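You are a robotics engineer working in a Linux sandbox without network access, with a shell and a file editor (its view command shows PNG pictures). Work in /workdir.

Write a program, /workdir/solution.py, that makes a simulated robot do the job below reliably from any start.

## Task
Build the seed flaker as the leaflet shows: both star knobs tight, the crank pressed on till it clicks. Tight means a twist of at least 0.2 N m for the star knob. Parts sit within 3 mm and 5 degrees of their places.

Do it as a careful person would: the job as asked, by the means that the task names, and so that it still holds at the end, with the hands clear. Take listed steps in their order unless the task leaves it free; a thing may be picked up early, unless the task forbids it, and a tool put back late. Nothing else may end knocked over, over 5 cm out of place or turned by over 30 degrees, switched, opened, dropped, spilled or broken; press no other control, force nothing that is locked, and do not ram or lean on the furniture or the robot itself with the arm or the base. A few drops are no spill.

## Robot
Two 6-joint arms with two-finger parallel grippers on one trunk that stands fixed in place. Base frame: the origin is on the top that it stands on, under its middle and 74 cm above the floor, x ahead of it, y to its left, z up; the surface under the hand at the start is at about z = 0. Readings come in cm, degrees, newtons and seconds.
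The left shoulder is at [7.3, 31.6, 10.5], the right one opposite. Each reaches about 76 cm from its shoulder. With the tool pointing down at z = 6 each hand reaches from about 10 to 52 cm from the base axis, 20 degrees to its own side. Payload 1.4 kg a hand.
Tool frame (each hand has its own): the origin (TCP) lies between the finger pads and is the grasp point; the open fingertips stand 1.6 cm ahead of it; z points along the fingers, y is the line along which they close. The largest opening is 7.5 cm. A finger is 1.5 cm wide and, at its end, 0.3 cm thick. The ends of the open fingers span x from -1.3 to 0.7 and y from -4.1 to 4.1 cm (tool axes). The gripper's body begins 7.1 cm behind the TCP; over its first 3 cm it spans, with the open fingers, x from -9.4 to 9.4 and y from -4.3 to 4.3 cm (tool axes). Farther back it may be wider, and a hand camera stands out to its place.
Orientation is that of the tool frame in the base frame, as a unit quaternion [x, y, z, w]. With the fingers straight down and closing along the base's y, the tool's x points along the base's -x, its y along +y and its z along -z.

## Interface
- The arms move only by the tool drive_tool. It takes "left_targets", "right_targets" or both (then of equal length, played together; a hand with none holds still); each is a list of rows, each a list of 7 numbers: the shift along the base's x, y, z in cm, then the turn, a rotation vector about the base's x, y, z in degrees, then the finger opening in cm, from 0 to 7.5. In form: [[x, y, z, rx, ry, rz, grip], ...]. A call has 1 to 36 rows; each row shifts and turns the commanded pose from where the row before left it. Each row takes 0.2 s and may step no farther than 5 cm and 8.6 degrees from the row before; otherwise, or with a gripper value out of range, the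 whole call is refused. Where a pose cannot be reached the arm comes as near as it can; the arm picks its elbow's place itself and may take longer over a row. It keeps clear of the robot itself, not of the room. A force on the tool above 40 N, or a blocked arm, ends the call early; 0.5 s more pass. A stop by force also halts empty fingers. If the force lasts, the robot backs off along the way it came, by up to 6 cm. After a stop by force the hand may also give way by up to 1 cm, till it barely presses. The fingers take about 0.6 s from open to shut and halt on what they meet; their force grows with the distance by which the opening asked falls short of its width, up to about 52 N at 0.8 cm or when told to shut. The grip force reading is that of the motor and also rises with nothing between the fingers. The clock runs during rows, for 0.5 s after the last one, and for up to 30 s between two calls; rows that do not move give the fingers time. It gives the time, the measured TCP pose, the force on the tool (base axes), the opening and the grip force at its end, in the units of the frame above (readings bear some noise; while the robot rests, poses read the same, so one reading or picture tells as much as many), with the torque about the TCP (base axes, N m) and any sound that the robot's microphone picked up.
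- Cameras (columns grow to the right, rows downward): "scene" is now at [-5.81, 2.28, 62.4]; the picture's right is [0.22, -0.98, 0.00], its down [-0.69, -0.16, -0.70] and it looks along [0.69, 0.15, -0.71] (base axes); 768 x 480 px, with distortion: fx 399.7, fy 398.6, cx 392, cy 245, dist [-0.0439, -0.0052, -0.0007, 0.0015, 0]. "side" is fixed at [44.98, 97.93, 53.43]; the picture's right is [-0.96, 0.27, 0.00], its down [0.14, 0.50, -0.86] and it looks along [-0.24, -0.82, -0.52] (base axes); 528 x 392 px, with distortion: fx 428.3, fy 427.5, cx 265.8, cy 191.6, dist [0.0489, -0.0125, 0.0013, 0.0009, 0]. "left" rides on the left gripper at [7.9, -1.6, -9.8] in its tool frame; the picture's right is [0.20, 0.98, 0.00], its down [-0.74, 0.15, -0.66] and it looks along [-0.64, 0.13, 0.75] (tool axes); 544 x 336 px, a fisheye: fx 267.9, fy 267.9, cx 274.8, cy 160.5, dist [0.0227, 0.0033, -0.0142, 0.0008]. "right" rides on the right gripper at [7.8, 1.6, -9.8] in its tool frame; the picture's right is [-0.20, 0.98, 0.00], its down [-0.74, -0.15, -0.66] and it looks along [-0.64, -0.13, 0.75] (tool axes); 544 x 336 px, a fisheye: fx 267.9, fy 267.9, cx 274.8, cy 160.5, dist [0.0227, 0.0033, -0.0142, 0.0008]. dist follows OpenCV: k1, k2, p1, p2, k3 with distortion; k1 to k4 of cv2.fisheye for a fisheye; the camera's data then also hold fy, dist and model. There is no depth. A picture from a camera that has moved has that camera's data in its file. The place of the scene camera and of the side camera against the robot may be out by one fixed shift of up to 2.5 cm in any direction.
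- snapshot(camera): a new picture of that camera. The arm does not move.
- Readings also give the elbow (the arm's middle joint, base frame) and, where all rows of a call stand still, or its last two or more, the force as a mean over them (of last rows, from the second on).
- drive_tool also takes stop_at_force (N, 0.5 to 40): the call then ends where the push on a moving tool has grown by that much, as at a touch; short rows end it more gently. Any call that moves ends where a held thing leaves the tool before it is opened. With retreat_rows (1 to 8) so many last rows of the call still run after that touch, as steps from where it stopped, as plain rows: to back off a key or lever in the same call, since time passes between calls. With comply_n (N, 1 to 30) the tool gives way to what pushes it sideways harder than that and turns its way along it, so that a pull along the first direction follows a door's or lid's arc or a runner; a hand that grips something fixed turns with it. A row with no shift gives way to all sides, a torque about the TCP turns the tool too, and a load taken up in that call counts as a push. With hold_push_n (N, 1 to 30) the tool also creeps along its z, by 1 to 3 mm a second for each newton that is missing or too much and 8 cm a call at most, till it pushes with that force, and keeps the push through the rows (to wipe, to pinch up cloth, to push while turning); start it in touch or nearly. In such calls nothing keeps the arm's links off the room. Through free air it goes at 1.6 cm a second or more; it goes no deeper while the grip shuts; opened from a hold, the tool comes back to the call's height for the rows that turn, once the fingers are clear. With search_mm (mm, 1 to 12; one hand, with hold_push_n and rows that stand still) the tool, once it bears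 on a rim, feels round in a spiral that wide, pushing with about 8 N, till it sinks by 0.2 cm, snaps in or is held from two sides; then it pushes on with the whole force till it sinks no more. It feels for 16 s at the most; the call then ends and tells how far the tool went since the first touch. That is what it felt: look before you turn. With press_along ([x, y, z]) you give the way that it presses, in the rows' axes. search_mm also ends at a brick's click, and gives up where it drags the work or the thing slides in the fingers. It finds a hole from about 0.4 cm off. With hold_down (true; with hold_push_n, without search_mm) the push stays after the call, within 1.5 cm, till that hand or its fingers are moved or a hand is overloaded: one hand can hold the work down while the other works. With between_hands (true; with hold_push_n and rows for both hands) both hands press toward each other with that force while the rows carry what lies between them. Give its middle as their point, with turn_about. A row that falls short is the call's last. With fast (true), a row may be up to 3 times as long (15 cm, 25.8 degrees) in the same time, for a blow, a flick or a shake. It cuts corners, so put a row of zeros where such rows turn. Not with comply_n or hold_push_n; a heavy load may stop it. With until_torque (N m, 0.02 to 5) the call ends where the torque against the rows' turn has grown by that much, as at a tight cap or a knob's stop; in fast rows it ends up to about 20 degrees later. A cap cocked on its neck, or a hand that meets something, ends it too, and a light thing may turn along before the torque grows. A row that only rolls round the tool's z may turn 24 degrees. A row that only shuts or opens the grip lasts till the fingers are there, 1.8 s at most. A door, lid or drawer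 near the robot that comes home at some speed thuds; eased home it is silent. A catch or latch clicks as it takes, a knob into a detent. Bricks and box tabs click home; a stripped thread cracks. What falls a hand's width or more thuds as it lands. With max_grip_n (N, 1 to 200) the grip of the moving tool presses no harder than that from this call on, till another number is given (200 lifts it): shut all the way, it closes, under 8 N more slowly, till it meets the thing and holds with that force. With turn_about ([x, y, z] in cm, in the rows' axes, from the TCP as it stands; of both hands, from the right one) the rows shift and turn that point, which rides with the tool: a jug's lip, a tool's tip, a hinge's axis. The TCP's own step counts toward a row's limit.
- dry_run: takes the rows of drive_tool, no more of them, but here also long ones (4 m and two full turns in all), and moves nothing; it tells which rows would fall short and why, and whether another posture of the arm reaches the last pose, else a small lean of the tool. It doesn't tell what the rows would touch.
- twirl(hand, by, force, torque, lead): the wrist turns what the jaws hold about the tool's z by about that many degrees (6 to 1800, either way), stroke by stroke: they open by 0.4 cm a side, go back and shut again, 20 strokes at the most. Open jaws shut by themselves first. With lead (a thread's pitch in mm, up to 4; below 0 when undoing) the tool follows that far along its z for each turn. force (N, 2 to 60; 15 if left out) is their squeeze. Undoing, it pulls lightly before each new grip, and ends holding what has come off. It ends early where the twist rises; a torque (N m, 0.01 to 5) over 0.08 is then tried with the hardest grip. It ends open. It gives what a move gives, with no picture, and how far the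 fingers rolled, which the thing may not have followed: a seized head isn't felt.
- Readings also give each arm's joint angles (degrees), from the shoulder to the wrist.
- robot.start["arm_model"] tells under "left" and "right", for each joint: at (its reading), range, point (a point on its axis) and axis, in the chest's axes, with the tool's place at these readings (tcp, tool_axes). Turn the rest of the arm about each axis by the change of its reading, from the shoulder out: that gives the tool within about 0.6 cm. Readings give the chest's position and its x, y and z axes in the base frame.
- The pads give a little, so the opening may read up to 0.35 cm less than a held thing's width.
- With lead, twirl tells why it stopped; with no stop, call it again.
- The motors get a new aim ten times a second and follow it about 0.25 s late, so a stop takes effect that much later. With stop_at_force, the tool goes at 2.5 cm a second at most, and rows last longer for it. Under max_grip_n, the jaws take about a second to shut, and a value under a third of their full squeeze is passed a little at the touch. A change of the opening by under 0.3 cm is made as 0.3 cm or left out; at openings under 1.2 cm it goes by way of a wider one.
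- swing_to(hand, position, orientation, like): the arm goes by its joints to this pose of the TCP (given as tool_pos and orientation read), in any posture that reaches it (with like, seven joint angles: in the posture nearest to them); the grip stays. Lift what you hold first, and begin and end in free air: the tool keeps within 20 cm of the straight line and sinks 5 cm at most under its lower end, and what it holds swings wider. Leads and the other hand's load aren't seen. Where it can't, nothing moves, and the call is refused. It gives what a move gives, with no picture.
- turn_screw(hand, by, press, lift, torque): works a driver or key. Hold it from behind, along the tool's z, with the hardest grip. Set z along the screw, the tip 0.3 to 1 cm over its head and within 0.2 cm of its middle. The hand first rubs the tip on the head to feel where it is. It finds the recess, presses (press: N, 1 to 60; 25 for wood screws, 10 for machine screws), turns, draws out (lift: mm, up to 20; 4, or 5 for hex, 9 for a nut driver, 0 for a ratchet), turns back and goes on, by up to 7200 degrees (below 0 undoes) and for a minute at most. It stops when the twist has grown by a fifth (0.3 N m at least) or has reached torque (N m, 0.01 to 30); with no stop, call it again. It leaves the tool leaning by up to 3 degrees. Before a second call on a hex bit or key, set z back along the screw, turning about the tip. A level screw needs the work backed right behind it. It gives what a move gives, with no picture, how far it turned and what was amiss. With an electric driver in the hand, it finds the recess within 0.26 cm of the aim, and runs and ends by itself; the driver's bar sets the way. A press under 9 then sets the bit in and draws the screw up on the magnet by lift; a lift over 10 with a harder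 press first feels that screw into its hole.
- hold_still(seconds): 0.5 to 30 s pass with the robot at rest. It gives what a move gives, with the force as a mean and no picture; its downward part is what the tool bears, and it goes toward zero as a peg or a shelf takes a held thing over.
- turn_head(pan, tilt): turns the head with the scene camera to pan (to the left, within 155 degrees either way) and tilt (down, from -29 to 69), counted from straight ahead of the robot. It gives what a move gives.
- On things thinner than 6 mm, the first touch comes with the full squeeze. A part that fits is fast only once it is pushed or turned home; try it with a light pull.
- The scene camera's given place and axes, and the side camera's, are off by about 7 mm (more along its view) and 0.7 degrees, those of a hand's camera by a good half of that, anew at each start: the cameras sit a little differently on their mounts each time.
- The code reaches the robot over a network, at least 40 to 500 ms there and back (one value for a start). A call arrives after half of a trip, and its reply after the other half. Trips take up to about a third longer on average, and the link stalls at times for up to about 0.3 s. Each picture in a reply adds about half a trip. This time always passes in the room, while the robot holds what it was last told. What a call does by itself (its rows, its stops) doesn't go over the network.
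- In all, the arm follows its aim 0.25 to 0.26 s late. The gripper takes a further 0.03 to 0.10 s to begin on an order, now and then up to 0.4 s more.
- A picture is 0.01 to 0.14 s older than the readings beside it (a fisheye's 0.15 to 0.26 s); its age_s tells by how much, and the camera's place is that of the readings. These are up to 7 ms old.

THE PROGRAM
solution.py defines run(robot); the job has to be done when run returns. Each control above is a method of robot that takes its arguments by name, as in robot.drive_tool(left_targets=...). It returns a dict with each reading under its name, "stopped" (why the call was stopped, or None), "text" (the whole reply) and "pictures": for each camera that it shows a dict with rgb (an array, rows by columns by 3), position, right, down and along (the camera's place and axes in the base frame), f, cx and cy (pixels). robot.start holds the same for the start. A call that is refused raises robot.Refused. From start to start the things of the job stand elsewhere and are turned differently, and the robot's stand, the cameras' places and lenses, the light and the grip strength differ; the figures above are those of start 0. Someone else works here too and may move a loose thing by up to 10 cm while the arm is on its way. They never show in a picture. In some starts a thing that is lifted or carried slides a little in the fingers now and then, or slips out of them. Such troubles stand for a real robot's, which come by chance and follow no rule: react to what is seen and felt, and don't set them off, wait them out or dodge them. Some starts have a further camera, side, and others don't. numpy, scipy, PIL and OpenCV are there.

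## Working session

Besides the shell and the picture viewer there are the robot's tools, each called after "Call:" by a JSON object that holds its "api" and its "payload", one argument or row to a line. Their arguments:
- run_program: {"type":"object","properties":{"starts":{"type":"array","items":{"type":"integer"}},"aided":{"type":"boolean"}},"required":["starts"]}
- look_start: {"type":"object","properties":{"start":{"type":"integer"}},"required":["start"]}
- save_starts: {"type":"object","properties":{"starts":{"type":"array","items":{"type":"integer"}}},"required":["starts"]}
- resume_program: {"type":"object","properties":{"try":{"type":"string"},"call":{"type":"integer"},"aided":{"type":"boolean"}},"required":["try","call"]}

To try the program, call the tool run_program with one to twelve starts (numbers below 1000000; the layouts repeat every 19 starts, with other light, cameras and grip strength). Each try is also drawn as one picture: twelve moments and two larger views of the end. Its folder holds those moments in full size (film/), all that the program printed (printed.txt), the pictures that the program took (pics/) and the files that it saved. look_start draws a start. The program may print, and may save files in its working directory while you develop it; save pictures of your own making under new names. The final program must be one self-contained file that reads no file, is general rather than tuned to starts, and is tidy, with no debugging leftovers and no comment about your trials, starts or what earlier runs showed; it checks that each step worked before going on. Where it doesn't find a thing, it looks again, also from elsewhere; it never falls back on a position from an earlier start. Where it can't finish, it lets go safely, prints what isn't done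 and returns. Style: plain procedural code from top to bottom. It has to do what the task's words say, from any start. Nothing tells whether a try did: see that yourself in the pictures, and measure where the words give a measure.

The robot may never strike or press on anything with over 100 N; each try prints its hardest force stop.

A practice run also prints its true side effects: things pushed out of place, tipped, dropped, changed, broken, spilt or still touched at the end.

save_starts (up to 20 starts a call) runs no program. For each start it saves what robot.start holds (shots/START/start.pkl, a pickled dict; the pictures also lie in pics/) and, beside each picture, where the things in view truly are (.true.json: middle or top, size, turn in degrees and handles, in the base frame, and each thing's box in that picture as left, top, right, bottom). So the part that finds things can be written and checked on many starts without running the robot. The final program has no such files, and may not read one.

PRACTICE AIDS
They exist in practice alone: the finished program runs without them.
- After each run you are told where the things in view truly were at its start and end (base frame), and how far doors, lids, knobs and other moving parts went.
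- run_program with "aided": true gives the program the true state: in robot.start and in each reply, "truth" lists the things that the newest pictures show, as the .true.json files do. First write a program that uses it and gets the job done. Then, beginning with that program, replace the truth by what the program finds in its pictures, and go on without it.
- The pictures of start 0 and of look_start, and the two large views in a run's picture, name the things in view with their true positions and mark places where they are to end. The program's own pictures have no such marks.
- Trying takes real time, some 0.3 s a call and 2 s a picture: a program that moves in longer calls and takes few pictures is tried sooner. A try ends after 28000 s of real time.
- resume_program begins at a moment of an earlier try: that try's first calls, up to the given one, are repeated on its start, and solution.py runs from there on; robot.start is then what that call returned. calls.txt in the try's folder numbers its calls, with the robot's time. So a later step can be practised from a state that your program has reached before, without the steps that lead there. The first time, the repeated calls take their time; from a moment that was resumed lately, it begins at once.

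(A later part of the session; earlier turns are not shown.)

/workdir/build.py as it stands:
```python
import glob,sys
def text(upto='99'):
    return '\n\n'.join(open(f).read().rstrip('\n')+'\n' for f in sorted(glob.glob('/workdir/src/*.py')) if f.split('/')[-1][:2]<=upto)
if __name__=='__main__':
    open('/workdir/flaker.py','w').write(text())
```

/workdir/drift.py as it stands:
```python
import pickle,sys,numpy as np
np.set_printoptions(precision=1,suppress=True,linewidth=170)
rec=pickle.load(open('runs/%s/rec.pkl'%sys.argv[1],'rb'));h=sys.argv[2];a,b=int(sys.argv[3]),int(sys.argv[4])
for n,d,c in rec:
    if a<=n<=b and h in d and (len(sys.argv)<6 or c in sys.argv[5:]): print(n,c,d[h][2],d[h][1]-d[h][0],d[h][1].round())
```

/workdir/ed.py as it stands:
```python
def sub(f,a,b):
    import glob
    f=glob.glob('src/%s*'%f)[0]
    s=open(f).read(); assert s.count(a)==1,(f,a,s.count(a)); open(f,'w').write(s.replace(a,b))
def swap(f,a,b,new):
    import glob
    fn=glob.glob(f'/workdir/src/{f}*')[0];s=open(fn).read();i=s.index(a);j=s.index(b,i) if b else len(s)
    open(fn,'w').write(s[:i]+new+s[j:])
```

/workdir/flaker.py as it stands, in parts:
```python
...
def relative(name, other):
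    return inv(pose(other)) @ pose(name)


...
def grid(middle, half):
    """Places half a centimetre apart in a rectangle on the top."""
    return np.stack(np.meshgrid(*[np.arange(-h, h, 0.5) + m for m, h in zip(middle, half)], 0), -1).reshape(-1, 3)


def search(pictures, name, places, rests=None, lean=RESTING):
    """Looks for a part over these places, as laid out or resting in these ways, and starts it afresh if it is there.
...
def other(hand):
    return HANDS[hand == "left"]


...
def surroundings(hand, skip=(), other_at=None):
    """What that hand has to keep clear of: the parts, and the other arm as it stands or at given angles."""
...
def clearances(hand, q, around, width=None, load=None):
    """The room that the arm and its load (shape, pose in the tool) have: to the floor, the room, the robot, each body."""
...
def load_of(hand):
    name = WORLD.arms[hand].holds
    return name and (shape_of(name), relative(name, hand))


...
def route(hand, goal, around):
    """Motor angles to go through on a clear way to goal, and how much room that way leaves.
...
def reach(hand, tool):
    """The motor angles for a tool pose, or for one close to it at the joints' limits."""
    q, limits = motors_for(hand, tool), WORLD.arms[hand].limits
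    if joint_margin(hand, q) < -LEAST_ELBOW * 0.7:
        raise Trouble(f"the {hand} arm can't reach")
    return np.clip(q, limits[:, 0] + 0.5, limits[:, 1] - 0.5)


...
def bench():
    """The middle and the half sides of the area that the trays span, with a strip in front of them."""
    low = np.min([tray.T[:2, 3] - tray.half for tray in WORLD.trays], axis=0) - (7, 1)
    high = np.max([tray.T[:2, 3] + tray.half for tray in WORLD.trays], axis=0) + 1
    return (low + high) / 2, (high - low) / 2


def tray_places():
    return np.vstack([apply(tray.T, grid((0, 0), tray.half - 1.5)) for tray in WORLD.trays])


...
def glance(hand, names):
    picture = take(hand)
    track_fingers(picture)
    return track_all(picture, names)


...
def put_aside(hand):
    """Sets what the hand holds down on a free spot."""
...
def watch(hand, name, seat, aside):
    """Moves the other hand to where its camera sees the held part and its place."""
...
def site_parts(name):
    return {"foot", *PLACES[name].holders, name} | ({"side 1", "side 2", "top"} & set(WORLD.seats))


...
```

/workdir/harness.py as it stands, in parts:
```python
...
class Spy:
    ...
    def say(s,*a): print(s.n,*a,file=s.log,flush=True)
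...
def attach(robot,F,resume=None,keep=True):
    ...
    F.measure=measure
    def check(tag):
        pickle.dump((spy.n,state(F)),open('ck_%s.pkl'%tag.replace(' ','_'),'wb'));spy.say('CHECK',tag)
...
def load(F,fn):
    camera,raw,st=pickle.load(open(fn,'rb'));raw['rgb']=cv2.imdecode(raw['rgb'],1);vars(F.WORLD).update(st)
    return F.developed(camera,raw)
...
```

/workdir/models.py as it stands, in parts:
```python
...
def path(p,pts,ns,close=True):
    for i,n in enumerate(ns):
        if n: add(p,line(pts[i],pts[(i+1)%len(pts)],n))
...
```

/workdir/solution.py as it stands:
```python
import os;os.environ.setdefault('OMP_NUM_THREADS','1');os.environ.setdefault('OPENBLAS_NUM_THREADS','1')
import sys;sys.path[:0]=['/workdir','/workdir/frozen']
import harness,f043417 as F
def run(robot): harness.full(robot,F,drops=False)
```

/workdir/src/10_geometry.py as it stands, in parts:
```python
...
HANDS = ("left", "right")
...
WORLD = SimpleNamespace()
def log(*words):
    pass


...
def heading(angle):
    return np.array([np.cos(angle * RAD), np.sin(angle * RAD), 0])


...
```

```bash
cd /workdir && python3 drift.py 041_start32 left 700 925 | awk '{printf "%s\n",$0}' | cut -c1-110 | awk 'NR%3==0' | head -60; sed -n '/^70[0-9] /,/^71[2-9] /p' runs/041_start32/log.txt | grep -v "   " | cut -c1-200 | head -20
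```

```text
703 settle crank [-0.3  1.1 -0.5  0.2 -0.2  0.9] [ 57.   1. 119.  39. 147.  64.]
708 shift crank [-0.4  1.5  0.3 -0.5 -0.5  0.7] [ 56.   1. 113.  43. 147.  63.]
716 settle crank [-0.4  1.2 -0.5  0.3 -0.2  0.6] [ 57.   1. 119.  39. 148.  66.]
721 settle crank [-0.6  1.2 -0.6  0.  -0.2  0.3] [ 57.   1. 119.  39. 148.  65.]
726 settle crank [-0.6  1.5 -0.8  0.  -0.2  0.2] [ 56.   2. 118.  39. 147.  65.]
731 settle crank [-0.4  1.6 -0.8  0.3  0.1  0.6] [ 57.   2. 118.  40. 148.  66.]
737 settle crank [-0.6  1.4 -0.8  0.1 -0.1  0.5] [ 56.   2. 117.  41. 147.  66.]
742 settle crank [-0.3  1.5 -0.3 -0.2  0.3  0.5] [ 57.   2. 118.  40. 148.  66.]
745 settle crank [-0.7  1.2 -0.5 -0.5 -0.   0.1] [ 57.   2. 117.  40. 147.  66.]
750 settle crank [-0.6  1.5 -0.8 -0.   0.   0.5] [ 57.   2. 117.  41. 147.  66.]
755 settle crank [-0.8  1.4 -0.5 -0.6 -0.  -0.2] [ 57.   2. 118.  41. 147.  66.]
758 enter crank [-0.6  1.4 -0.5 -1.3 -0.2 -0.1] [ 57.  -0. 119.  39. 147.  66.]
765 settle crank [-0.6  1.5 -0.5 -0.4  0.1  0.4] [ 57.   2. 117.  41. 148.  67.]
768 settle crank [-0.9  1.5 -0.6 -0.6  0.1 -0.1] [ 57.   3. 116.  41. 148.  67.]
772 shift crank [-0.9  0.5  0.2 -1.  -0.8 -0.5] [ 57.   3. 117.  39. 148.  66.]
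779 settle crank [-0.6  1.7 -0.6 -0.5  0.2  0. ] [ 57.   3. 117.  41. 148.  67.]
783 shift crank [-1.   0.7  0.  -1.  -0.8 -0.6] [ 57.   4. 116.  40. 148.  66.]
789 settle crank [-0.9  1.3 -0.3 -1.   0.3 -0.5] [ 57.   2. 118.  40. 148.  66.]
793 shift crank [-1.   0.2  0.9 -1.7 -0.7 -0.8] [ 57.   3. 118.  38. 148.  66.]
799 settle crank [-0.9  1.4 -0.1 -1.5  0.1 -1. ] [ 57.   2. 117.  41. 148.  67.]
802 settle crank [-0.9  1.7 -0.6 -1.1 -0.  -0.5] [ 58.   2. 117.  42. 148.  68.]
805 press crank [-0.9  1.3 -0.1 -3.1 -0.7 -0.5] [ 57.   1. 119.  40. 148.  66.]
808 press crank [-0.2  1.7 -1.3 -6.9 -1.7  0.1] [ 56.  -2. 122.  39. 148.  64.]
811 press crank [  0.7   0.4  -2.3 -18.7  -5.1   1.2] [ 56.  -5. 124.  36. 148.  62.]
814 press crank [  0.2   0.5  -1.8 -12.   -3.2   0.8] [ 56.  -5. 124.  37. 148.  63.]
817 press crank [-1.5  0.4  0.9  0.7  0.1 -2.2] [ 57.  -2. 121.  40. 148.  65.]
822 let_go None [-1.6 -0.4  0.7 -2.2 -0.4 -1.8] [ 61.  -2. 118.  50. 149.  73.]
839 settle None [-15.2  -7.5 -15.6  -4.4   3.1   7.7] [ 65.  -2.  98.  60.  93. -90.]
844 go_straight None [-2.  -0.8 -0.4  0.3 -0.2 -1.2] [ 80.   6. 118.  59.  90. -97.]
847 travel drawer [-1.1  1.  -0.8 -0.2  0.4 -0.2] [ 65.  -5. 118.  69.  91.  -3.]
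855 settle drawer [-1.4 -0.2  0.6 -0.2 -0.1 -0.6] [ 59.  -3. 120.  66.  90. -10.]
858 settle drawer [-1.3 -0.1  0.4 -0.   0.1 -0.6] [ 59.  -3. 120.  66.  90. -10.]
862 shift drawer [-1.9  0.4 -0.4 -0.4  0.4 -1.4] [ 60.  -4. 120.  66.  88.  -8.]
869 settle drawer [-1.6 -0.1  0.3  0.1 -0.2 -0.8] [ 59.  -2. 120.  66.  90. -10.]
872 settle drawer [-1.7 -0.3  0.4  0.  -0.3 -0.9] [ 58.  -2. 120.  66.  89. -11.]
875 go_straight drawer [-1.4 -0.1  0.2 -0.  -0.1 -0.4] [ 47.   2. 116.  66.  90. -21.]
879 push_home None [-1.4  1.   0.  -1.  -0.  -0.7] [ 46.   1. 110.  72.  90. -23.]
883 settle None [-1.3 -1.  -0.1 -0.4  1.3 -0.8] [ 67.   7. 119.  68. 112.   3.]
893 travel None [121.2 -14.8  11.7   1.8  11.3  -5.5] [ 10.  -0.  90.  67. 102.  -3.]
903 settle None [-19.1   0.9 -19.4  12.2  19.4  17.9] [ 58.   1.  93.  68. 134.  79.]
908 settle None [-1.3 -0.5 -0.2 -1.9  1.4  0.1] [ 75.  -1. 112.  55. 115.  59.]
913 pick None [-1.5 -0.4  0.  -2.   0.8  0.2] [ 76.   0. 117.  49. 116.  60.]
916 settle hopper [-0.2  0.3  0.  -1.6  0.5  2.1] [ 20. -14.  98.  69.  93.  11.]
700 pic right
700 {'foot': np.True_, 'side 2': np.True_, 'top': None, 'side 1': None, 'long roller': None, 'crank': np.True_}
701 drive_tool {'left_targets': 9} t=1817 ([33.48, 9.7, 10.81], [-0.6, -5.2, 1.0], 0.42)  
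702 drive_tool {'left_targets': 9} t=1820 ([33.44, 9.61, 10.88], [0.2, -3.3, -0.8], 0.42)  
703 drive_tool {'left_targets': 9} t=1822 ([33.39, 9.61, 10.89], [-0.4, -2.8, -1.0], 0.42)  
704 drive_tool {'left_targets': 6} t=1824 ([33.32, 9.87, 10.93], [-0.4, -3.6, -0.2], 0.42)  
705 pic right
705 {'foot': np.True_, 'side 2': np.True_, 'top': None, 'side 1': None, 'long roller': None, 'crank': np.True_}
706 drive_tool {'left_targets': 3} t=1826 ([33.81, 8.83, 10.65], [-0.3, 2.7, -2.4], 0.42)  
706 TROUBLE the crank doesn't go in
706 CHECK t706
707 pic left
707 in hand crank [ 0.01 -0.01 -0.19 -0.63 -1.09 -0.93] 15
708 drive_tool {'left_targets': 7} t=1830 ([34.2, 8.94, 13.29], [0.0, 0.7, -2.6], 0.42)  
709 drive_tool {'right_targets': 17} t=1834 ([24.9, -39.78, 19.6], [0.4, 0.1, 0.1], 7.5)  
709 arrived 0.5
710 drive_tool {'left_targets': 17} t=1838 ([34.84, 6.7, 12.22], [1.1, 0.6, 0.5], 0.42)  
710 arrived 0.6
711 drive_tool {'left_targets': 9} t=1841 ([34.11, 8.89, 12.14], [-0.1, -2.6, -0.8], 0.42)  
712 pic left
```

```bash
cd /workdir && sed -n '3308,3325p' runs/041_start32/log.txt | cut -c1-170; cat > t21.py <<'E'
import pickle,sys,numpy as np,flaker as F,time
np.set_printoptions(precision=2,suppress=True,linewidth=170)
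n,st=pickle.load(open(sys.argv[1],'rb'));vars(F.WORLD).update(st);W=F.WORLD
F.log=print
hand=sys.argv[2];arm=W.arms[hand]
print(arm.holds,arm.q,W.arms[F.other(hand)].q)
ar=F.surroundings(hand);names=sorted(W.found-{arm.holds})
print(names);print(F.clearances(hand,arm.q,ar,load=F.load_of(hand)))
def sd(hand,name,spot):
    print(spot[:3,3]);g=F.reach(hand,F.at(z=1.5)@spot@F.inv(F.relative(name,hand)));print(g);print(F.clearances(hand,g+F.BACK_OFF,ar,load=F.load_of(hand)))
    t=time.time();print(F.route(hand,g+F.BACK_OFF,ar),time.time()-t)
F.set_down=sd
F.put_aside(hand)
E
python3 t21.py runs/041_start32/ck_t1183.pkl left; sed -n 120,227p src/70_places.py
```

```text
1180 {'foot': np.True_, 'side 2': np.True_, 'top': np.True_, 'side 1': None, 'hopper': np.True_}
1181 drive_tool {'left_targets': 3} t=2931 ([31.31, 21.73, 21.35], [-0.8, 1.0, -3.3], 0.11)  
1181 TROUBLE the hopper doesn't go in
1181 CHECK t1181
1182 pic left
1182     hopper  q0.88 c0.98 s0 a32 
1182 in hand hopper [-0.28 -0.02 -0.    0.39  0.22 -0.2 ] 11
1183 drive_tool {'left_targets': 7} t=2935 ([32.09, 21.43, 24.31], [-1.7, 1.4, -3.5], 0.11)  
1183 TROUBLE the left arm finds no clear way
1183 CHECK t1183
1184 pic left
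1184     hopper  q0.85 c0.98 s0 a32 
1184 in hand hopper [-0.28 -0.02 -0.03  0.23  0.17 -0.1 ] 9
1185 drive_tool {'right_targets': 32} t=2947 ([24.89, -39.72, 19.62], [1.7, -0.4, 2.4], 7.48)  
1185 arrived 0.4
1186 drive_tool {'left_targets': 34} t=2956 ([30.97, 21.56, 21.86], [0.2, -0.5, 1.2], 0.11)  
1186 arrived 1.2
1187 pic left
hopper [ 19.39 -10.94  88.72  73.5   94.96  11.25] [ 44.89  27.7   55.86  80.15  56.14 -80.46]
['block 1', 'block 2', 'block 3', 'block 4', 'crank', 'drawer', 'foot', 'knob 1', 'knob 2', 'lid', 'long roller', 'panel 1', 'panel 2', 'short roller', 'side 1', 'side 2', 'top']
[4.5  1.96 4.5  4.5  4.5  4.5  4.5  4.5  4.5  4.5  2.81 2.67 4.5  4.5  4.5  4.5  4.5  3.98 3.63 4.03 2.23 4.5  4.5 ]
[16.97 -0.03  0.  ]
[ 75.43  -0.8  114.45  52.93 115.3   59.33]
[3.35 4.5  1.69 4.5  4.5  4.5  4.5  4.5  4.5  4.5  4.5  4.5  4.5  4.5  4.5  4.5  4.5  4.5  4.5  4.5  4.5  4.5  4.5 ]


def outward(name, distance):
    """The shift that draws a part so far out of its seat."""
    return frame(pose("foot")[:3, :3] @ PLACES[name].way * distance)


def retreat(tool, distance):
    """The shift that draws open fingers off a part, as steeply upward as they allow."""
    way = UP - tool[2, 1] * tool[:3, 1]
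    return frame(way / norm(way) * distance) if tool[2, 2] < -0.5 else frame(-tool[:3, 2] * distance)


def ease(hand, tools, elbow=0):
    """How comfortable the least comfortable of these tool poses is; below zero if it won't do or bends the elbow too little."""
    worst = 9
    for tool in tools:
        q = motors_for(hand, tool)
        if joint_margin(hand, q) < 3 or q[2] < elbow:
            return -1
        out = norm(tool[:2, 3] - WORLD.arms[hand].points[0, :2])
        worst = min(worst, min(joint_margin(hand, q), 15) / 5 + min(q[2], 60) / 20 - out / 15 + 5)
    return worst


def has_room(hand, tool, around, width, least):
    """Whether the hand, opened that wide, is clear at that pose; its tips may touch the floor."""
    room = clearances(hand, motors_for(hand, tool), around, width)
    return room[0] > -0.15 and room[1:].min() > least


def carries(name, start, goals, hands=HANDS, grasps=None):
    """The ways, best first, in which a hand can take a part from start, or from mid-air, to one of the goals.

    A goal is the poses that the part goes through there, the one where it is let go first.
    The more often a step has gone wrong, the more the order is left to chance.
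    """
    options, spare = [], PLACES[name].spare
    for hand, grasp in product(hands, GRASPS[kind_of(name)] if grasps is None else grasps):
        taking, whim = 1, WORLD.dice.uniform(0, WORLD.mishaps)
        if start is not None:
            tool = start @ grasp.T
            taking = ease(hand, [tool, at(z=5) @ tool]) * (1 - tool[2, 2]) / 2 if tool[2, 2] < -0.55 else -1
        for i, goal in enumerate(goals if taking > 0 else ()):
            tools = [T @ grasp.T for T in goal]
            putting = ease(hand, tools + [retreat(tools[0], 3) @ tools[0]], 50 * (goal[0] is not start))
            if putting > 0 and tools[0][2, 2] < 0.1:
                options.append((grasp.cost + whim - 0.5 * taking - putting, hand, grasp, i))
    arounds, clear = {hand: surroundings(hand, [name], []) for hand in hands}, {}
    for _, hand, grasp, i in sorted(options, key=lambda option: option[0]):
        if (hand, id(grasp)) not in clear:
            clear[hand, id(grasp)] = start is None or has_room(hand, start @ grasp.T, arounds[hand], grasp.width + grasp.spare, 0.15)
        if clear[hand, id(grasp)] and all(has_room(hand, T @ grasp.T, arounds[hand], grasp.width + min(spare, grasp.spare), -0.06)
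                                          for T in goals[i]):
            yield hand, grasp, i


def hands_gap(held, grasp):
    """How far two hands stay apart while one takes a part over from the other."""
    return min(gap(*a, *b) for spare in (0, 1) for a, b in product(
        gripper_bodies(held.T, held.width + (1 - spare) * min(held.spare, 1)), gripper_bodies(grasp.T, grasp.width + spare * grasp.spare)))


def meeting_pose(name, giver, held, grasp):
    """A pose in mid-air at which both hands can hold the part with these grasps, or None."""
    taker, options = other(giver), []
    for _ in range(3000):
        T = frame(WORLD.dice.uniform((18, -12, 16), (38, 10, 30)), WORLD.dice.normal(0, 120, 3))
        tools = [T @ held.T, T @ grasp.T]
        if (tools[0][1, 2] < tools[1][1, 2]) == (giver == "left") and max(tool[2, 2] for tool in tools) < 0.3:
            options.append((min(ease(hand, [tool, tool @ at(z=-4.5)]) for hand, tool in zip((giver, taker), tools)), T))
    around = surroundings(giver, other_at=[])
    for comfort, T in sorted(options, key=lambda option: -option[0])[:25]:
        q = motors_for(giver, T @ held.T)
        if (comfort > 0 and clearance(giver, q, around, held.width, (shape_of(name), inv(held.T))) > 3
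                and np.delete(clearances(taker, motors_for(taker, T @ grasp.T), surroundings(taker, [name], [q])), [-3, -2, -1]).min() > 2):
            return T
    return None


def pass_for(name, giver, held, goals, known, least=0.3):
    """A grasp with which the other hand can take the part over and bring it to a goal, and where; or None."""
    if giver not in known:
        known[giver] = list({id(grasp): grasp for _, grasp, _ in carries(name, None, goals, [other(giver)])}.values())
    key = giver, held.T.tobytes(), least
    if key not in known:
        ranked = sorted(((hands_gap(held, grasp), rank, grasp) for rank, grasp in enumerate(known[giver])),
                        key=lambda option: 0.02 * option[1] - min(option[0], 1))
        ways = ((grasp, meeting_pose(name, giver, held, grasp)) for room, _, grasp in ranked[:4] if room > least)
        known[key] = next((way for way in ways if way[1] is not None), None)
    return known[key]


def lifts(name, start, goals, known):
    """The hands and grasps to take a part from start so that it gets to a goal, if need be by way of the other hand."""
    for hand, grasp, _ in carries(name, start, goals):
        yield hand, grasp
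    options = list(carries(name, start, [[start]], grasps=rescues(kind_of(name)))) if start[2, 2] < 0.9 else []
    for least, (hand, grasp, _) in product((0.8, 0.3), options):
        if pass_for(name, hand, grasp, goals, known, least):
            yield hand, grasp


def seat_goals(name):
    spot = PLACES[name]
    goals = [[outward(name, out) @ seat_pose(name, seat) for out in (spot.short, spot.entry + (1.5 if spot.way[2] else 3))]
             for seat in spot.seats]
    return [goal + [goal[0] @ at(yaw=-STROKE)] for goal in goals] if kind_of(name) == "knob" else goalsTraceback (most recent call last):
  File "/workdir/t21.py", line 13, in <module>
    F.put_aside(hand)
    ~~~~~~~~~~~^^^^^^
  File "/workdir/flaker.py", line 2038, in put_aside
    return set_down(hand, name, spots[i])
  File "/workdir/t21.py", line 11, in sd
    t=time.time();print(F.route(hand,g+F.BACK_OFF,ar),time.time()-t)
                        ~~~~~~~^^^^^^^^^^^^^^^^^^^^^^
  File "/workdir/flaker.py", line 1376, in route
    raise Trouble(f"the {hand} arm finds no clear way")
flaker.Trouble: the left arm finds no clear way
```

```bash
cd /workdir && python3 - <<'E'
from ed import sub,swap
sub('80','''    first, second = 0.11 * np.eye(3)[spot.way == 0]
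    for attempt, nudge in enumerate((0 * first, 0 * first, first, -first, second, -second, 2 * first, -2 * first)):
        watch(hand, name, seat, aside)
        log(glance(other(hand), site_parts(name)))
''','''    for attempt in range(10):
        nudge = heading(137.5 * (attempt - 2) + 50 * WORLD.mishaps)[:2] @ np.eye(3)[spot.way == 0] * 0.06 * np.sqrt(max(attempt - 1, 0))
        watch(hand, name, seat, aside)
        glance(other(hand), site_parts(name))
''')
sub('80','''        log(glance(other(hand), site_parts(name)))
        arm.lag = lag''','''        glance(other(hand), site_parts(name))
        arm.lag = lag''')
sub('80','log(glance(camera, site_parts(name)))','glance(camera, site_parts(name))')
sub('87','log(glance(hand, site_parts(name)))','glance(hand, site_parts(name))')
sub('70','''["top"], middle, 0.8, 0.08),''','''["top"], middle, 0.8, 0.05),''')
sub('50','if miss > 1.6 or','if miss > 1.1 or')
sub('50','TRAILING - 1.3, TRAILING + 1.3)','TRAILING - MOST_LAG, TRAILING + MOST_LAG)')
sub('50','STIFFNESS = ','MOST_LAG = np.array([1.6, 1.6, 1.6, 3.5, 3.5, 3.5])\nSTIFFNESS = ')
sub('90','''    for hand in sorted(HANDS, key=lambda hand: bool(WORLD.arms[hand].holds)):
        arm''','''    WORLD.adrift |= set(HANDS)
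    hands = sorted(HANDS[::(-1) ** WORLD.mishaps], key=lambda hand: bool(WORLD.arms[hand].holds))
    for hand in hands:
        arm''')
sub('90','''    for hand in HANDS:
        if afresh''','''    for hand in hands:
        if afresh''')
E
grep -n "log(" src/*.py | cut -c1-170; cat src/10_geometry.py | head -40
```

```text
src/10_geometry.py:24:def log(*words):
src/40_vision.py:2:# A colour is a range of log(red / green), of log(green / blue) and of brightness.
src/40_vision.py:82:        logs = np.log(picture.image + 0.02)
src/40_vision.py:129:    reach = min((1, 2, 4, 8), key=lambda r: abs(np.log(r / reach)))
src/40_vision.py:511:    profile = np.median(np.log(sample(picture.image, uv[shown]).mean(2) + 0.02), axis=0)
src/40_vision.py:527:    grey = np.ptp(np.log(colours + 0.02), axis=2) < 0.35
src/40_vision.py:539:        log("tray", np.round(max(tries), 2))
src/50_motion.py:217:    log("arrived %.1f" % miss)
src/60_looking.py:108:            log("search", name, search(pictures + [scene], name, grid(*bench()) if name == "foot" else tray_places()))
src/60_looking.py:112:    log("label", vote, votes)
src/60_looking.py:145:        log("look for", name, places.mean(0), len(way[0]), merit, merit and twist_of(pose(name)))
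src/60_looking.py:187:        log("votes", votes)
src/80_handling.py:26:    log("in hand", name, change, len(tries))
src/80_handling.py:59:        log("over", name, error)
src/80_handling.py:66:    log("at", name, error, width)
src/80_handling.py:129:    log("set down", name, twist_of(inv(spot) @ pose(name)))
src/80_handling.py:273:        log("line", name, "%.2f" % out, offsets(hand, name, seat, entry)[1].mean(0) * 10, np.multiply(errors, 10), moving)
src/80_handling.py:312:        log("entered", name, "%.2f" % (spot.entry - out), across.mean(0) * 10, np.sqrt(np.diag(doubt(name, spot.holders[0]))) * 10)
src/80_handling.py:332:        log("pushed", hand, twist_of(inv(seat_pose(name, seat) @ push.T) @ pose(hand)))
src/80_handling.py:350:    log("seated", name, seen, twist_of(inv(seat_pose(name, seat)) @ pose(name)), twist_of(inv(seat) @ relative(name, "foot")))
src/80_handling.py:383:        log("home", name, "%.2f" % out, across.mean(0) * 10)
src/85_foot.py:49:            log("slid", twist_of(inv(stops[-1]) @ pose("foot")))
src/85_foot.py:58:        log(glance("left", ["foot"]))
src/86_knob.py:15:    log("pull", share)
src/86_knob.py:66:        log("stroke", stroke, "%.2f" % height, WORLD.reply[hand + "_wrist_torque"], stopped)
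src/86_knob.py:73:            log("twist", "%.0f %.2f" % (angle, twists[-1]))
src/87_crank.py:7:    log("push", force, "%.2f" % offsets(hand, name, seat, arm.q)[0], offsets(hand, name, seat, arm.q)[1])
src/87_crank.py:39:    log({k: round(v, 1) for k, v in merits.items()})
src/87_crank.py:50:    log("home", name, offsets(hand, name, seat, WORLD.arms[hand].q))
src/90_job.py:58:            log("TROUBLE", trouble)
"""Build the seed flaker as its leaflet shows.

The parts are found by their colours and edges. One Kalman filter holds the poses of all parts
together with the errors of the arms and cameras, and every picture refines it. Each part is picked,
measured in the hand, lined up over its place under both hand cameras, put in and checked.
Lengths are in cm and angles in degrees; poses are 4 x 4 matrices.
"""
from functools import cache
from itertools import islice, product
from types import SimpleNamespace

import cv2
import numpy as np
from numpy.linalg import inv, norm
from scipy.sparse.csgraph import dijkstra
from scipy.spatial import ConvexHull

HANDS = ("left", "right")
RAD = np.pi / 180
UP = np.array([0.0, 0.0, 1.0])
WORLD = SimpleNamespace()


def log(*words):
    pass


class Trouble(Exception):
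    """A step did not work."""


# ---------------------------------------------------------------------------------------- geometry

def frame(shift=(0, 0, 0), turn=(0, 0, 0)):
    """The pose with that shift and that rotation vector or matrix."""
    T = np.eye(4)
    T[:3, 3] = shift
    T[:3, :3] = turn if np.ndim(turn) == 2 else cv2.Rodrigues(np.asarray(turn, float) * RAD)[0]
    return T
```

```bash
cd /workdir && cat src/60_looking.py src/85_foot.py src/86_knob.py
```

```text
# ----------------------------------------------------------------------------------------- looking

def viewpoint(hand, targets, around, aside=(), distances=(20, 34), facing=None, covers=None, tries=120):
    """Motor angles from which the hand's camera sees most of each group of target points.

    Views that differ from those out of the places in aside are preferred, and those straight against facing.
    """
    arm = WORLD.arms[hand]
    lens = arm.lens
    middle, mount = np.mean([points.mean(0) for points in targets], axis=0), relative(hand + " eye", hand)
    bodies, balls = covers or (part_screens(), NOTHING[1])
    views = []
    for i in range(tries * 6):
        turn, down, pitch, roll = WORLD.dice.uniform((-85, 12, -22, -20), (85, 70, 3, 20))
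        camera = at(*middle, bearing(middle - arm.points[0]) + turn) @ turned(y=90 + down) @ turned(z=90 + roll)
        camera = camera @ at(z=-WORLD.dice.uniform(*distances)) @ turned(x=pitch) @ turned(y=WORLD.dice.uniform(-18, 18))
        q = arm.q if i == 0 else motors_for(hand, camera @ inv(mount))
        if joint_margin(hand, q) < 3:
            continue
        tool = true_tool(hand, q)
        camera = tool @ mount
        fingers = [(shape, T, 0.3) for shape, T in gripper_bodies(tool, 7.5)[:2]]
        shares = [(in_view(lens, to_pixels(lens, apply(inv(camera), points)) * 1.1 - (27, 14))
                   & unhidden(points, camera[:3, 3], (bodies + fingers, balls))).mean() for points in targets]
        ray = (middle - camera[:3, 3]) / norm(middle - camera[:3, 3])
        novelty = min([norm(np.cross(ray, middle - place)) / norm(middle - place) for place in aside], default=1)
        merit = np.prod(np.add(shares, 0.02)) ** (1 / len(shares)) * (0.25 + novelty) / np.sqrt(norm(middle - camera[:3, 3]))
        merit *= 1 if facing is None else (1 - ray @ facing) ** 6
        views += [(merit * (1.25 if i == 0 else 1), q)] * bool(np.sort(shares)[-2:].min() > 0.1)
        if len(views) >= tries:
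            break
    for _, q in sorted(views, key=lambda view: -view[0]):
        if clearance(hand, q, around, 7.5) > 2.5:
            return q
    return None


def free_hand_near(point):
    return min(HANDS, key=lambda hand: norm(WORLD.arms[hand].points[0] - point) + 99 * bool(WORLD.arms[hand].holds))


def go_and_look(hand, targets, aside=(), distances=(20, 34), facing=None):
    """A picture of the target points from a good place, or None if there is none."""
    q = viewpoint(hand, targets, surroundings(hand), aside, distances, facing)
    if q is None:
        return None
    WORLD.arms[hand].grip = 7.5
    travel(hand, q)
    return take(hand)


def area_points(middle, half):
    return corners(*(np.linspace(m + 2 - h, m + h - 2, 7) for m, h in zip(middle, half)), (1, 4))


def blind_box(middle, half, height):
    """A body that keeps the arms out of a box in which parts may stand unseen."""
    shape = new_shape()
    add_solid(shape, corners(*((-h, h) for h in half), (0, height)), None)
    return finished(shape), at(*middle), 0


def bench():
    """The middle and the half sides of the area that the trays span, with a strip in front of them."""
    low = np.min([tray.T[:2, 3] - tray.half for tray in WORLD.trays], axis=0) - (7, 1)
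    high = np.max([tray.T[:2, 3] + tray.half for tray in WORLD.trays], axis=0) + 1
    return (low + high) / 2, (high - low) / 2


def tray_places():
    return np.vstack([apply(tray.T, grid((0, 0), tray.half - 1.5)) for tray in WORLD.trays])


def survey():
    """Finds the trays and all parts, and learns the errors of the arms and of their cameras on the way."""
    for hand in HANDS:
        park(hand)
    WORLD.found = set()
    for pan, tilt in ((20, 54), (28, 48), (10, 50)):
        note(WORLD.robot.turn_head(pan=pan, tilt=tilt))
        scene = take("scene")
        WORLD.trays = find_trays(scene)
        if len(WORLD.trays) == 2 and search([scene], "foot", grid(*bench())):
            break
    else:
        raise Trouble("the foot and the two trays are not in sight")
    for name in PARTS[1:]:
        if kind_of(name) not in ("side", "long", "short", "panel", "crank"):
            search([scene], name, tray_places())
    WORLD.unknown = {hand: blind_box(tray.T[:2, 3], tray.half, 14.5) for hand, tray in zip(HANDS, WORLD.trays)}
    pictures, votes = [], {name: 0 for name in PARTS}
    for hand, tray in zip(HANDS, WORLD.trays):
        foot, places = apply(pose("foot"), SHAPES["foot"]["edges"][::8, :3]) + 0.1 * UP, []
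        for targets in ([[foot]] if hand == "left" else []) + [[area_points(tray.T[:2, 3], tray.half)]] * 3:
            picture = go_and_look(hand, targets, places, (26, 42))
            if picture is not None:
                track_fingers(picture)
                for name, seen in track_all(picture, WORLD.found).items():
                    votes[name] += {True: 1, False: -1, None: 0}[seen]
                places.append(pose(picture.eye)[:3, 3])
                pictures.append(keep(picture, len(pictures)))
        if hand == "left":
            park(hand)
    WORLD.trays = find_trays(scene) or WORLD.trays
    WORLD.found -= {name for name in PARTS if votes[name] <= 0}
    for name in PARTS:
        if name not in WORLD.found:
            log("search", name, search(pictures + [scene], name, grid(*bench()) if name == "foot" else tray_places()))
    if "foot" not in WORLD.found:
        raise Trouble("the foot is not in sight")
    vote = sum(label_side(picture) for picture in pictures + [scene])
    log("label", vote, votes)
    if vote < 0:
        set_node("foot", None, pose("foot") @ turned(z=180), RESTING + SLIDING * 0.2)
    for name in PARTS:
        if name not in WORLD.found:
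            look_for(name)
    WORLD.unknown = {}
    for name in ("side 1", "side 2", "short roller"):
        make_sure(name)
    WORLD.racks = [middle_of(name) for name in WORLD.found if kind_of(name) in ("side", "panel", "long", "short", "top")]


def look_for(name):
    """Searches for a part with the hands' cameras: first round where it was last, then all over the top."""
    shape, (middle, half) = shape_of(name), bench()
    areas = [(middle_of(name)[:2], (13, 13))] if name in WORLD.nodes else []
    areas += [(middle + half * (0, share), half * (1, 0.4)) for share in (-0.66, 0.66, 0)]
    riders = set(WORLD.seats) - {name} if name == "foot" else set()
    before = pose(name) if name in WORLD.nodes else at()
    lying = shape["laid_out"] + shape["rests"][1:]
    ways = [(lying, RESTING), (lying, LEANING), (shape["slants"], LEANING)]

    def look(targets, distances):
        aside = [pose(picture.eye)[:3, 3] for picture in pictures]
        picture = go_and_look(free_hand_near(targets.mean(0)), [targets], aside, distances)
        if picture is not None:
            track_all(picture, WORLD.found - riders - {name})
            pictures.append(keep(picture, len(pictures)))

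    def merit_of(places, way):
        WORLD.found -= riders
        merit = search(pictures, name, places, *way)
        WORLD.found |= riders
        log("look for", name, places.mean(0), len(way[0]), merit, merit and twist_of(pose(name)))
        return merit

    def proves_true():
        """Looks twice more from close by, and takes the way of resting that suits all pictures best."""
        for _ in range(2):
            look(apply(pose(name), shape["points"][::3]), 2 * shape["radius"] + np.array([13, 21]))
        places = grid(middle_of(name)[:2], (2.5, 2.5))
        best = max(ways, key=lambda way: merit_of(places, way) * (1.5 if way[1] is RESTING else 1))
        return merit_of(places, best)

    for middle, half in areas:
        pictures = []
        for tries in ([], ways[:1], ways):
            WORLD.unknown["search"] = blind_box(middle, half, shape["points"][:, 2].max() + 3)
            look(area_points(middle, half), (22, 40))
            del WORLD.unknown["search"]
            if any(merit_of(grid(middle, half), way) and proves_true() for way in tries):
                if name == "foot" and abs(yaw_of(inv(before) @ pose(name))) > 90:
                    set_resting(name, pose(name) @ turned(z=180), RESTING + SLIDING * 0.2)
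                if kind_of(name) in TELLTALES:
                    make_sure(name)
                return
    raise Trouble(f"the {name} is nowhere to be seen")


def make_sure(name):
    """A side's faces look alike, and so do the rollers' ends: looks closely for the grooves or the long shaft."""
    bearer = name if kind_of(name) == "side" else "long roller"
    _, points, _, normal = TELLTALES[kind_of(name)]
    votes, places = dict.fromkeys(product(dict.fromkeys([bearer, name]), (0, 180)), 0), []
    for part, turn in list(votes) * 2:
        T = pose(part) @ turned(z=turn)
        targets, facing = apply(T, points + np.multiply(normal, 0.5)), T[:3, :3] @ normal
        picture = go_and_look(free_hand_near(targets[0]), [targets], places, (15, 28), facing)
        if picture is None:
            continue
        places.append(pose(picture.eye)[:3, 3])
        for part in {bearer, name} & WORLD.found:
            loosen(part, *slip_of(part))
            for turn in (0, 180) if track(picture, part) else ():
                votes[part, turn] += stripe_vote(picture, part, pose(part) @ turned(z=turn))
        log("votes", votes)
        if np.diff(sorted(votes.values()))[-1] > 1.2:
            break
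    part, turn = max(votes, key=votes.get)
    set_resting(part, pose(part) @ turned(z=turn), RESTING + SLIDING * 0.2)
    exchange(part, bearer)
# ---------------------------------------------------------------------------- the steps of their own

def site_pose():
    """Where the foot is to stand: near the right tray, and well within the reach of the left arm."""
    base = WORLD.arms["left"].points[0] * (1, 1, 0)
    for margin, angle in product((3, 2.5, 2, 1), range(-40, 20)):
        site = at(*(base + 28 * heading(angle)), angle - 48)
        if not floor_under(apply(site, corners(*(np.linspace(-h - margin, h + margin, 8) for h in (7.5, 6)), [0]))).any():
            return site
    raise Trouble("there is no room between the trays")


def slides(site):
    """The ways in which the left hand can slide the foot towards the site, by way of the middle of the gap."""
    now = at(*pose("foot")[:2, 3], 0, yaw_of(pose("foot")))
    lane = corners([site[0, 3]], np.arange(-10, 60.0), [0])
    left, right = WORLD.trays
    lane = lane[(floor_under(lane) == 0) & (lane[:, 1] < left.T[1, 3]) & (lane[:, 1] > right.T[1, 3])].mean(0)
    miss, around = wrapped(yaw_of(site) - yaw_of(now)), surroundings("left", ["foot"], [])
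    for short in range(0, 180, 30):
        for turn, grasp in product((miss, miss - 360 * np.sign(miss)), GRASPS["foot"]):
            turn -= np.sign(turn) * short
            stops = [at(*lane, yaw_of(now) + turn * share) for share in np.linspace(0, 1, 5)] if abs(turn) > 15 else []
            stops = [now] + stops + ([] if short else [site])
            qs = [motors_for("left", stop @ grasp.T) for stop in stops]
            if (all(joint_margin("left", q) > 8 and clearance("left", q, around, 7.5) > 0.8 for q in qs)
                    and np.abs(np.diff(qs, axis=0)).max() < 100):
                yield grasp, stops[1:]


def slide_foot():
    """The foot is too heavy to carry: the fingers hold it by its slots, take off some weight and slide it."""
    site = site_pose()
    for _ in range(4):
        if "foot" not in WORLD.found:
            look_for("foot")
        if norm(twist_of(inv(site) @ pose("foot")) / (2.5, 2.5, 9, 9, 9, 8)) < 1:
            WORLD.seats["foot"] = at()
            return
        grasp, stops = next(slides(site), (None, None))
        if grasp is None:
            break
        pick("left", "foot", grasp)
        tools = [at(z=0.3) @ stop @ inv(relative("foot", "left")) for stop in [pose("foot")] + stops]
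        for A, B in zip(tools, tools[1:]):
            way = (B - A)[:3, 3]
            must(play("left", straight("left", A, B, 1.2), way / max(norm(way), 3) * 6), "sliding the foot")
        for force in np.arange(8, 22, 2.5):
            log("slid", twist_of(inv(stops[-1]) @ pose("foot")))
            miss = (stops[-1] - pose("foot"))[:3, 3] * (1, 1, 0)
            if norm(miss) < 1.4:
                break
            must(play("left", [reach("left", tools[-1])] * 3, miss / norm(miss) * force), "sliding the foot")
        for _ in range(2):
            must(play("left", [WORLD.arms["left"].q] * 2), "sliding the foot")
        let_go("left", None, 1.0)
        set_node("foot", None, at(*pose("foot")[:2, 3], 0, yaw_of(pose("foot"))), RESTING + SLIDING * 0.3)
        log(glance("left", ["foot"]))
    raise Trouble("the foot can't be brought into reach")
def swivel(hand, axis, hold, start, end, **options):
    """Turns the tool about the z of axis, from one angle to another; hold is the tool's pose at zero."""
    path = [motors_for(hand, axis @ at(yaw=angle) @ hold) for angle in np.linspace(start, end, int(abs(end - start) / 7) + 2)]
    if min(joint_margin(hand, q) for q in path) < -3:
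        raise Trouble(f"the {hand} arm can't turn that far")
    return play(hand, path + path[-1:], **options)


def holds_fast(hand, pull):
    """Whether the held part stays behind when the tool is told to draw back by so much."""
    arm = WORLD.arms[hand]
    q, before = arm.q, pose(hand)[:3, 3]
    must(shift(hand, pull, 0.3), "trying a part")
    share = (pose(hand)[:3, 3] - before) @ pull / (pull @ pull)
    log("pull", share)
    if share < 0.45:
        must(play(hand, [q, q]), "trying a part")
    return share < 0.45


def start_thread(hand, name, seat):
    """Sets the held knob on its stud and turns it under a light push until the thread has caught."""
    caught = False
    for _ in range(7):
        if not caught:
            enter(hand, name, seat)
            axis, hold = seat_pose(name, seat) @ at(z=0.25), inv(relative(name, hand))
        cocked = swivel(hand, axis, hold, 0, -STROKE, until_torque=0.35)
        if cocked:
            must(swivel(hand, axis, hold, yaw_of(inv(axis) @ pose(hand) @ inv(hold)), 10), "turning back")
        caught = holds_fast(hand, 0.8 * UP)
        if caught and not cocked:
            return release(hand, "foot")
    raise Trouble(f"the {name} doesn't go on its stud")


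def screw_on(hand, name, seat):
    """Runs the knob down its stud, stroke by stroke, and tightens it to well over the twist asked for.

    Where the fingers slip before that, the aim is lowered bit by bit, but never to less than was asked.
    """
    arm, hold = WORLD.arms[hand], WORLD.arms[hand].grasp.T
    height, idle, aim = 0.58, [0.05], TIGHT
    if arm.grip:
        arm.grip, height = 3.6, 0.3
        move_to(hand, at(z=3.5) @ seat_pose(name, seat) @ hold)
        glance(hand, site_parts(name))
        must(go_straight(hand, at(z=height) @ seat_pose(name, seat) @ hold), f"reaching for the {name}")
    for stroke in range(36):
        set_grip(hand, 3.6)
        axis = seat_pose(name, seat)
        must(swivel(hand, axis @ at(z=height), hold, yaw_of(inv(axis) @ pose(hand) @ inv(hold)), 0), "turning back")
        if stroke < 2 or stroke % 5 == 0:
            set_node(name, "foot", seat @ at(z=height), (0.1, 0.1, 0.12, 1, 1, 0))
            if not glance(hand, site_parts(name))[name]:
                loosen(name, *slip_of(name))
                if not glance(other(hand), site_parts(name))[name] and not glance(hand, [name])[name]:
                    lose(name, "has left its stud")
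            axis = seat_pose(name, seat)
            height = max(0, (inv(axis) @ pose(name))[2, 3])
        if abs(set_grip(hand, 0) - 2.55) > 0.35:
            raise Trouble(f"the fingers didn't close well on the {name}")
        stopped = swivel(hand, axis @ at(z=height - 0.05), hold, 0, -STROKE, until_torque=0.25)
        height, twists = max(0, height - THREAD * STROKE / 360), [0]
        idle += [] if stopped else [WORLD.reply[hand + "_wrist_torque"][2]]
        log("stroke", stroke, "%.2f" % height, WORLD.reply[hand + "_wrist_torque"], stopped)
        angle = yaw_of(inv(axis) @ pose(hand) @ inv(hold))
        while stopped and angle > -STROKE:
            step = 1.5 if twists[-1] > 0.12 else 4
            must(swivel(hand, axis @ at(z=height), hold, angle, angle - step), f"tightening the {name}")
            angle -= step
            twists.append(WORLD.reply[hand + "_wrist_torque"][2] - np.median(idle))
            log("twist", "%.0f %.2f" % (angle, twists[-1]))
            aim = max(aim - 0.001 * (twists[-1] > 0.18), 0.23)
            if min(twists[-2:]) > aim:
                set_grip(hand, 3.6)
                must(shift(hand, 3.2 * UP, 0.7), f"leaving the {name}")
                return check_seat(hand, name, seat)
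    raise Trouble(f"the {name} doesn't get tight")
```

```bash
cd /workdir && python3 - <<'E'
from ed import sub,swap
sub('85','log(glance("left", ["foot"]))','glance("left", ["foot"])')
sub('60','''log("search", name, search(pictures + [scene], name, grid(*bench()) if name == "foot" else tray_places()))''','''search(pictures + [scene], name, grid(*bench()) if name == "foot" else tray_places())''')
E
cat > final <<'E'
#!/usr/bin/env python3
"""Writes the self-contained solution.py, without the log lines."""
import re,sys;sys.path.insert(0,'/workdir')
import build
t=build.text().replace('def log(*words):\n    pass\n\n\n','')
t=''.join(l for l in t.splitlines(True) if not l.lstrip().startswith('log('))
assert not re.search(r'[^.# ]\s*\blog\("',t)
compile(t,'solution.py','exec')
open(sys.argv[1] if len(sys.argv)>1 else '/workdir/solution.py','w').write(t)
E
chmod +x final; ./final v/sol.py; python3 -m pyflakes v/sol.py 2>&1 | head; python3 - <<'E'
import re
h=open('/workdir/harness.py').read()
if 'gl=F.glance' not in h:
    h=h.replace("    def check(tag):","""    gl=F.glance
    def glance(hand,names):
        o=gl(hand,names);spy.say('saw',{k:v if v is None else bool(v) for k,v in o.items()});return o
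    F.glance=glance
    def check(tag):""")
    open('/workdir/harness.py','w').write(h)
E
./full; grep -n "def heading" -A3 flaker.py; rm -rf runs/03[0-8]_*/st runs/039*/st
```

```text
python3.13: No module named pyflakes
74:def heading(angle):
75-    return np.array([np.cos(angle * RAD), np.sin(angle * RAD), 0])
76-
77-
```

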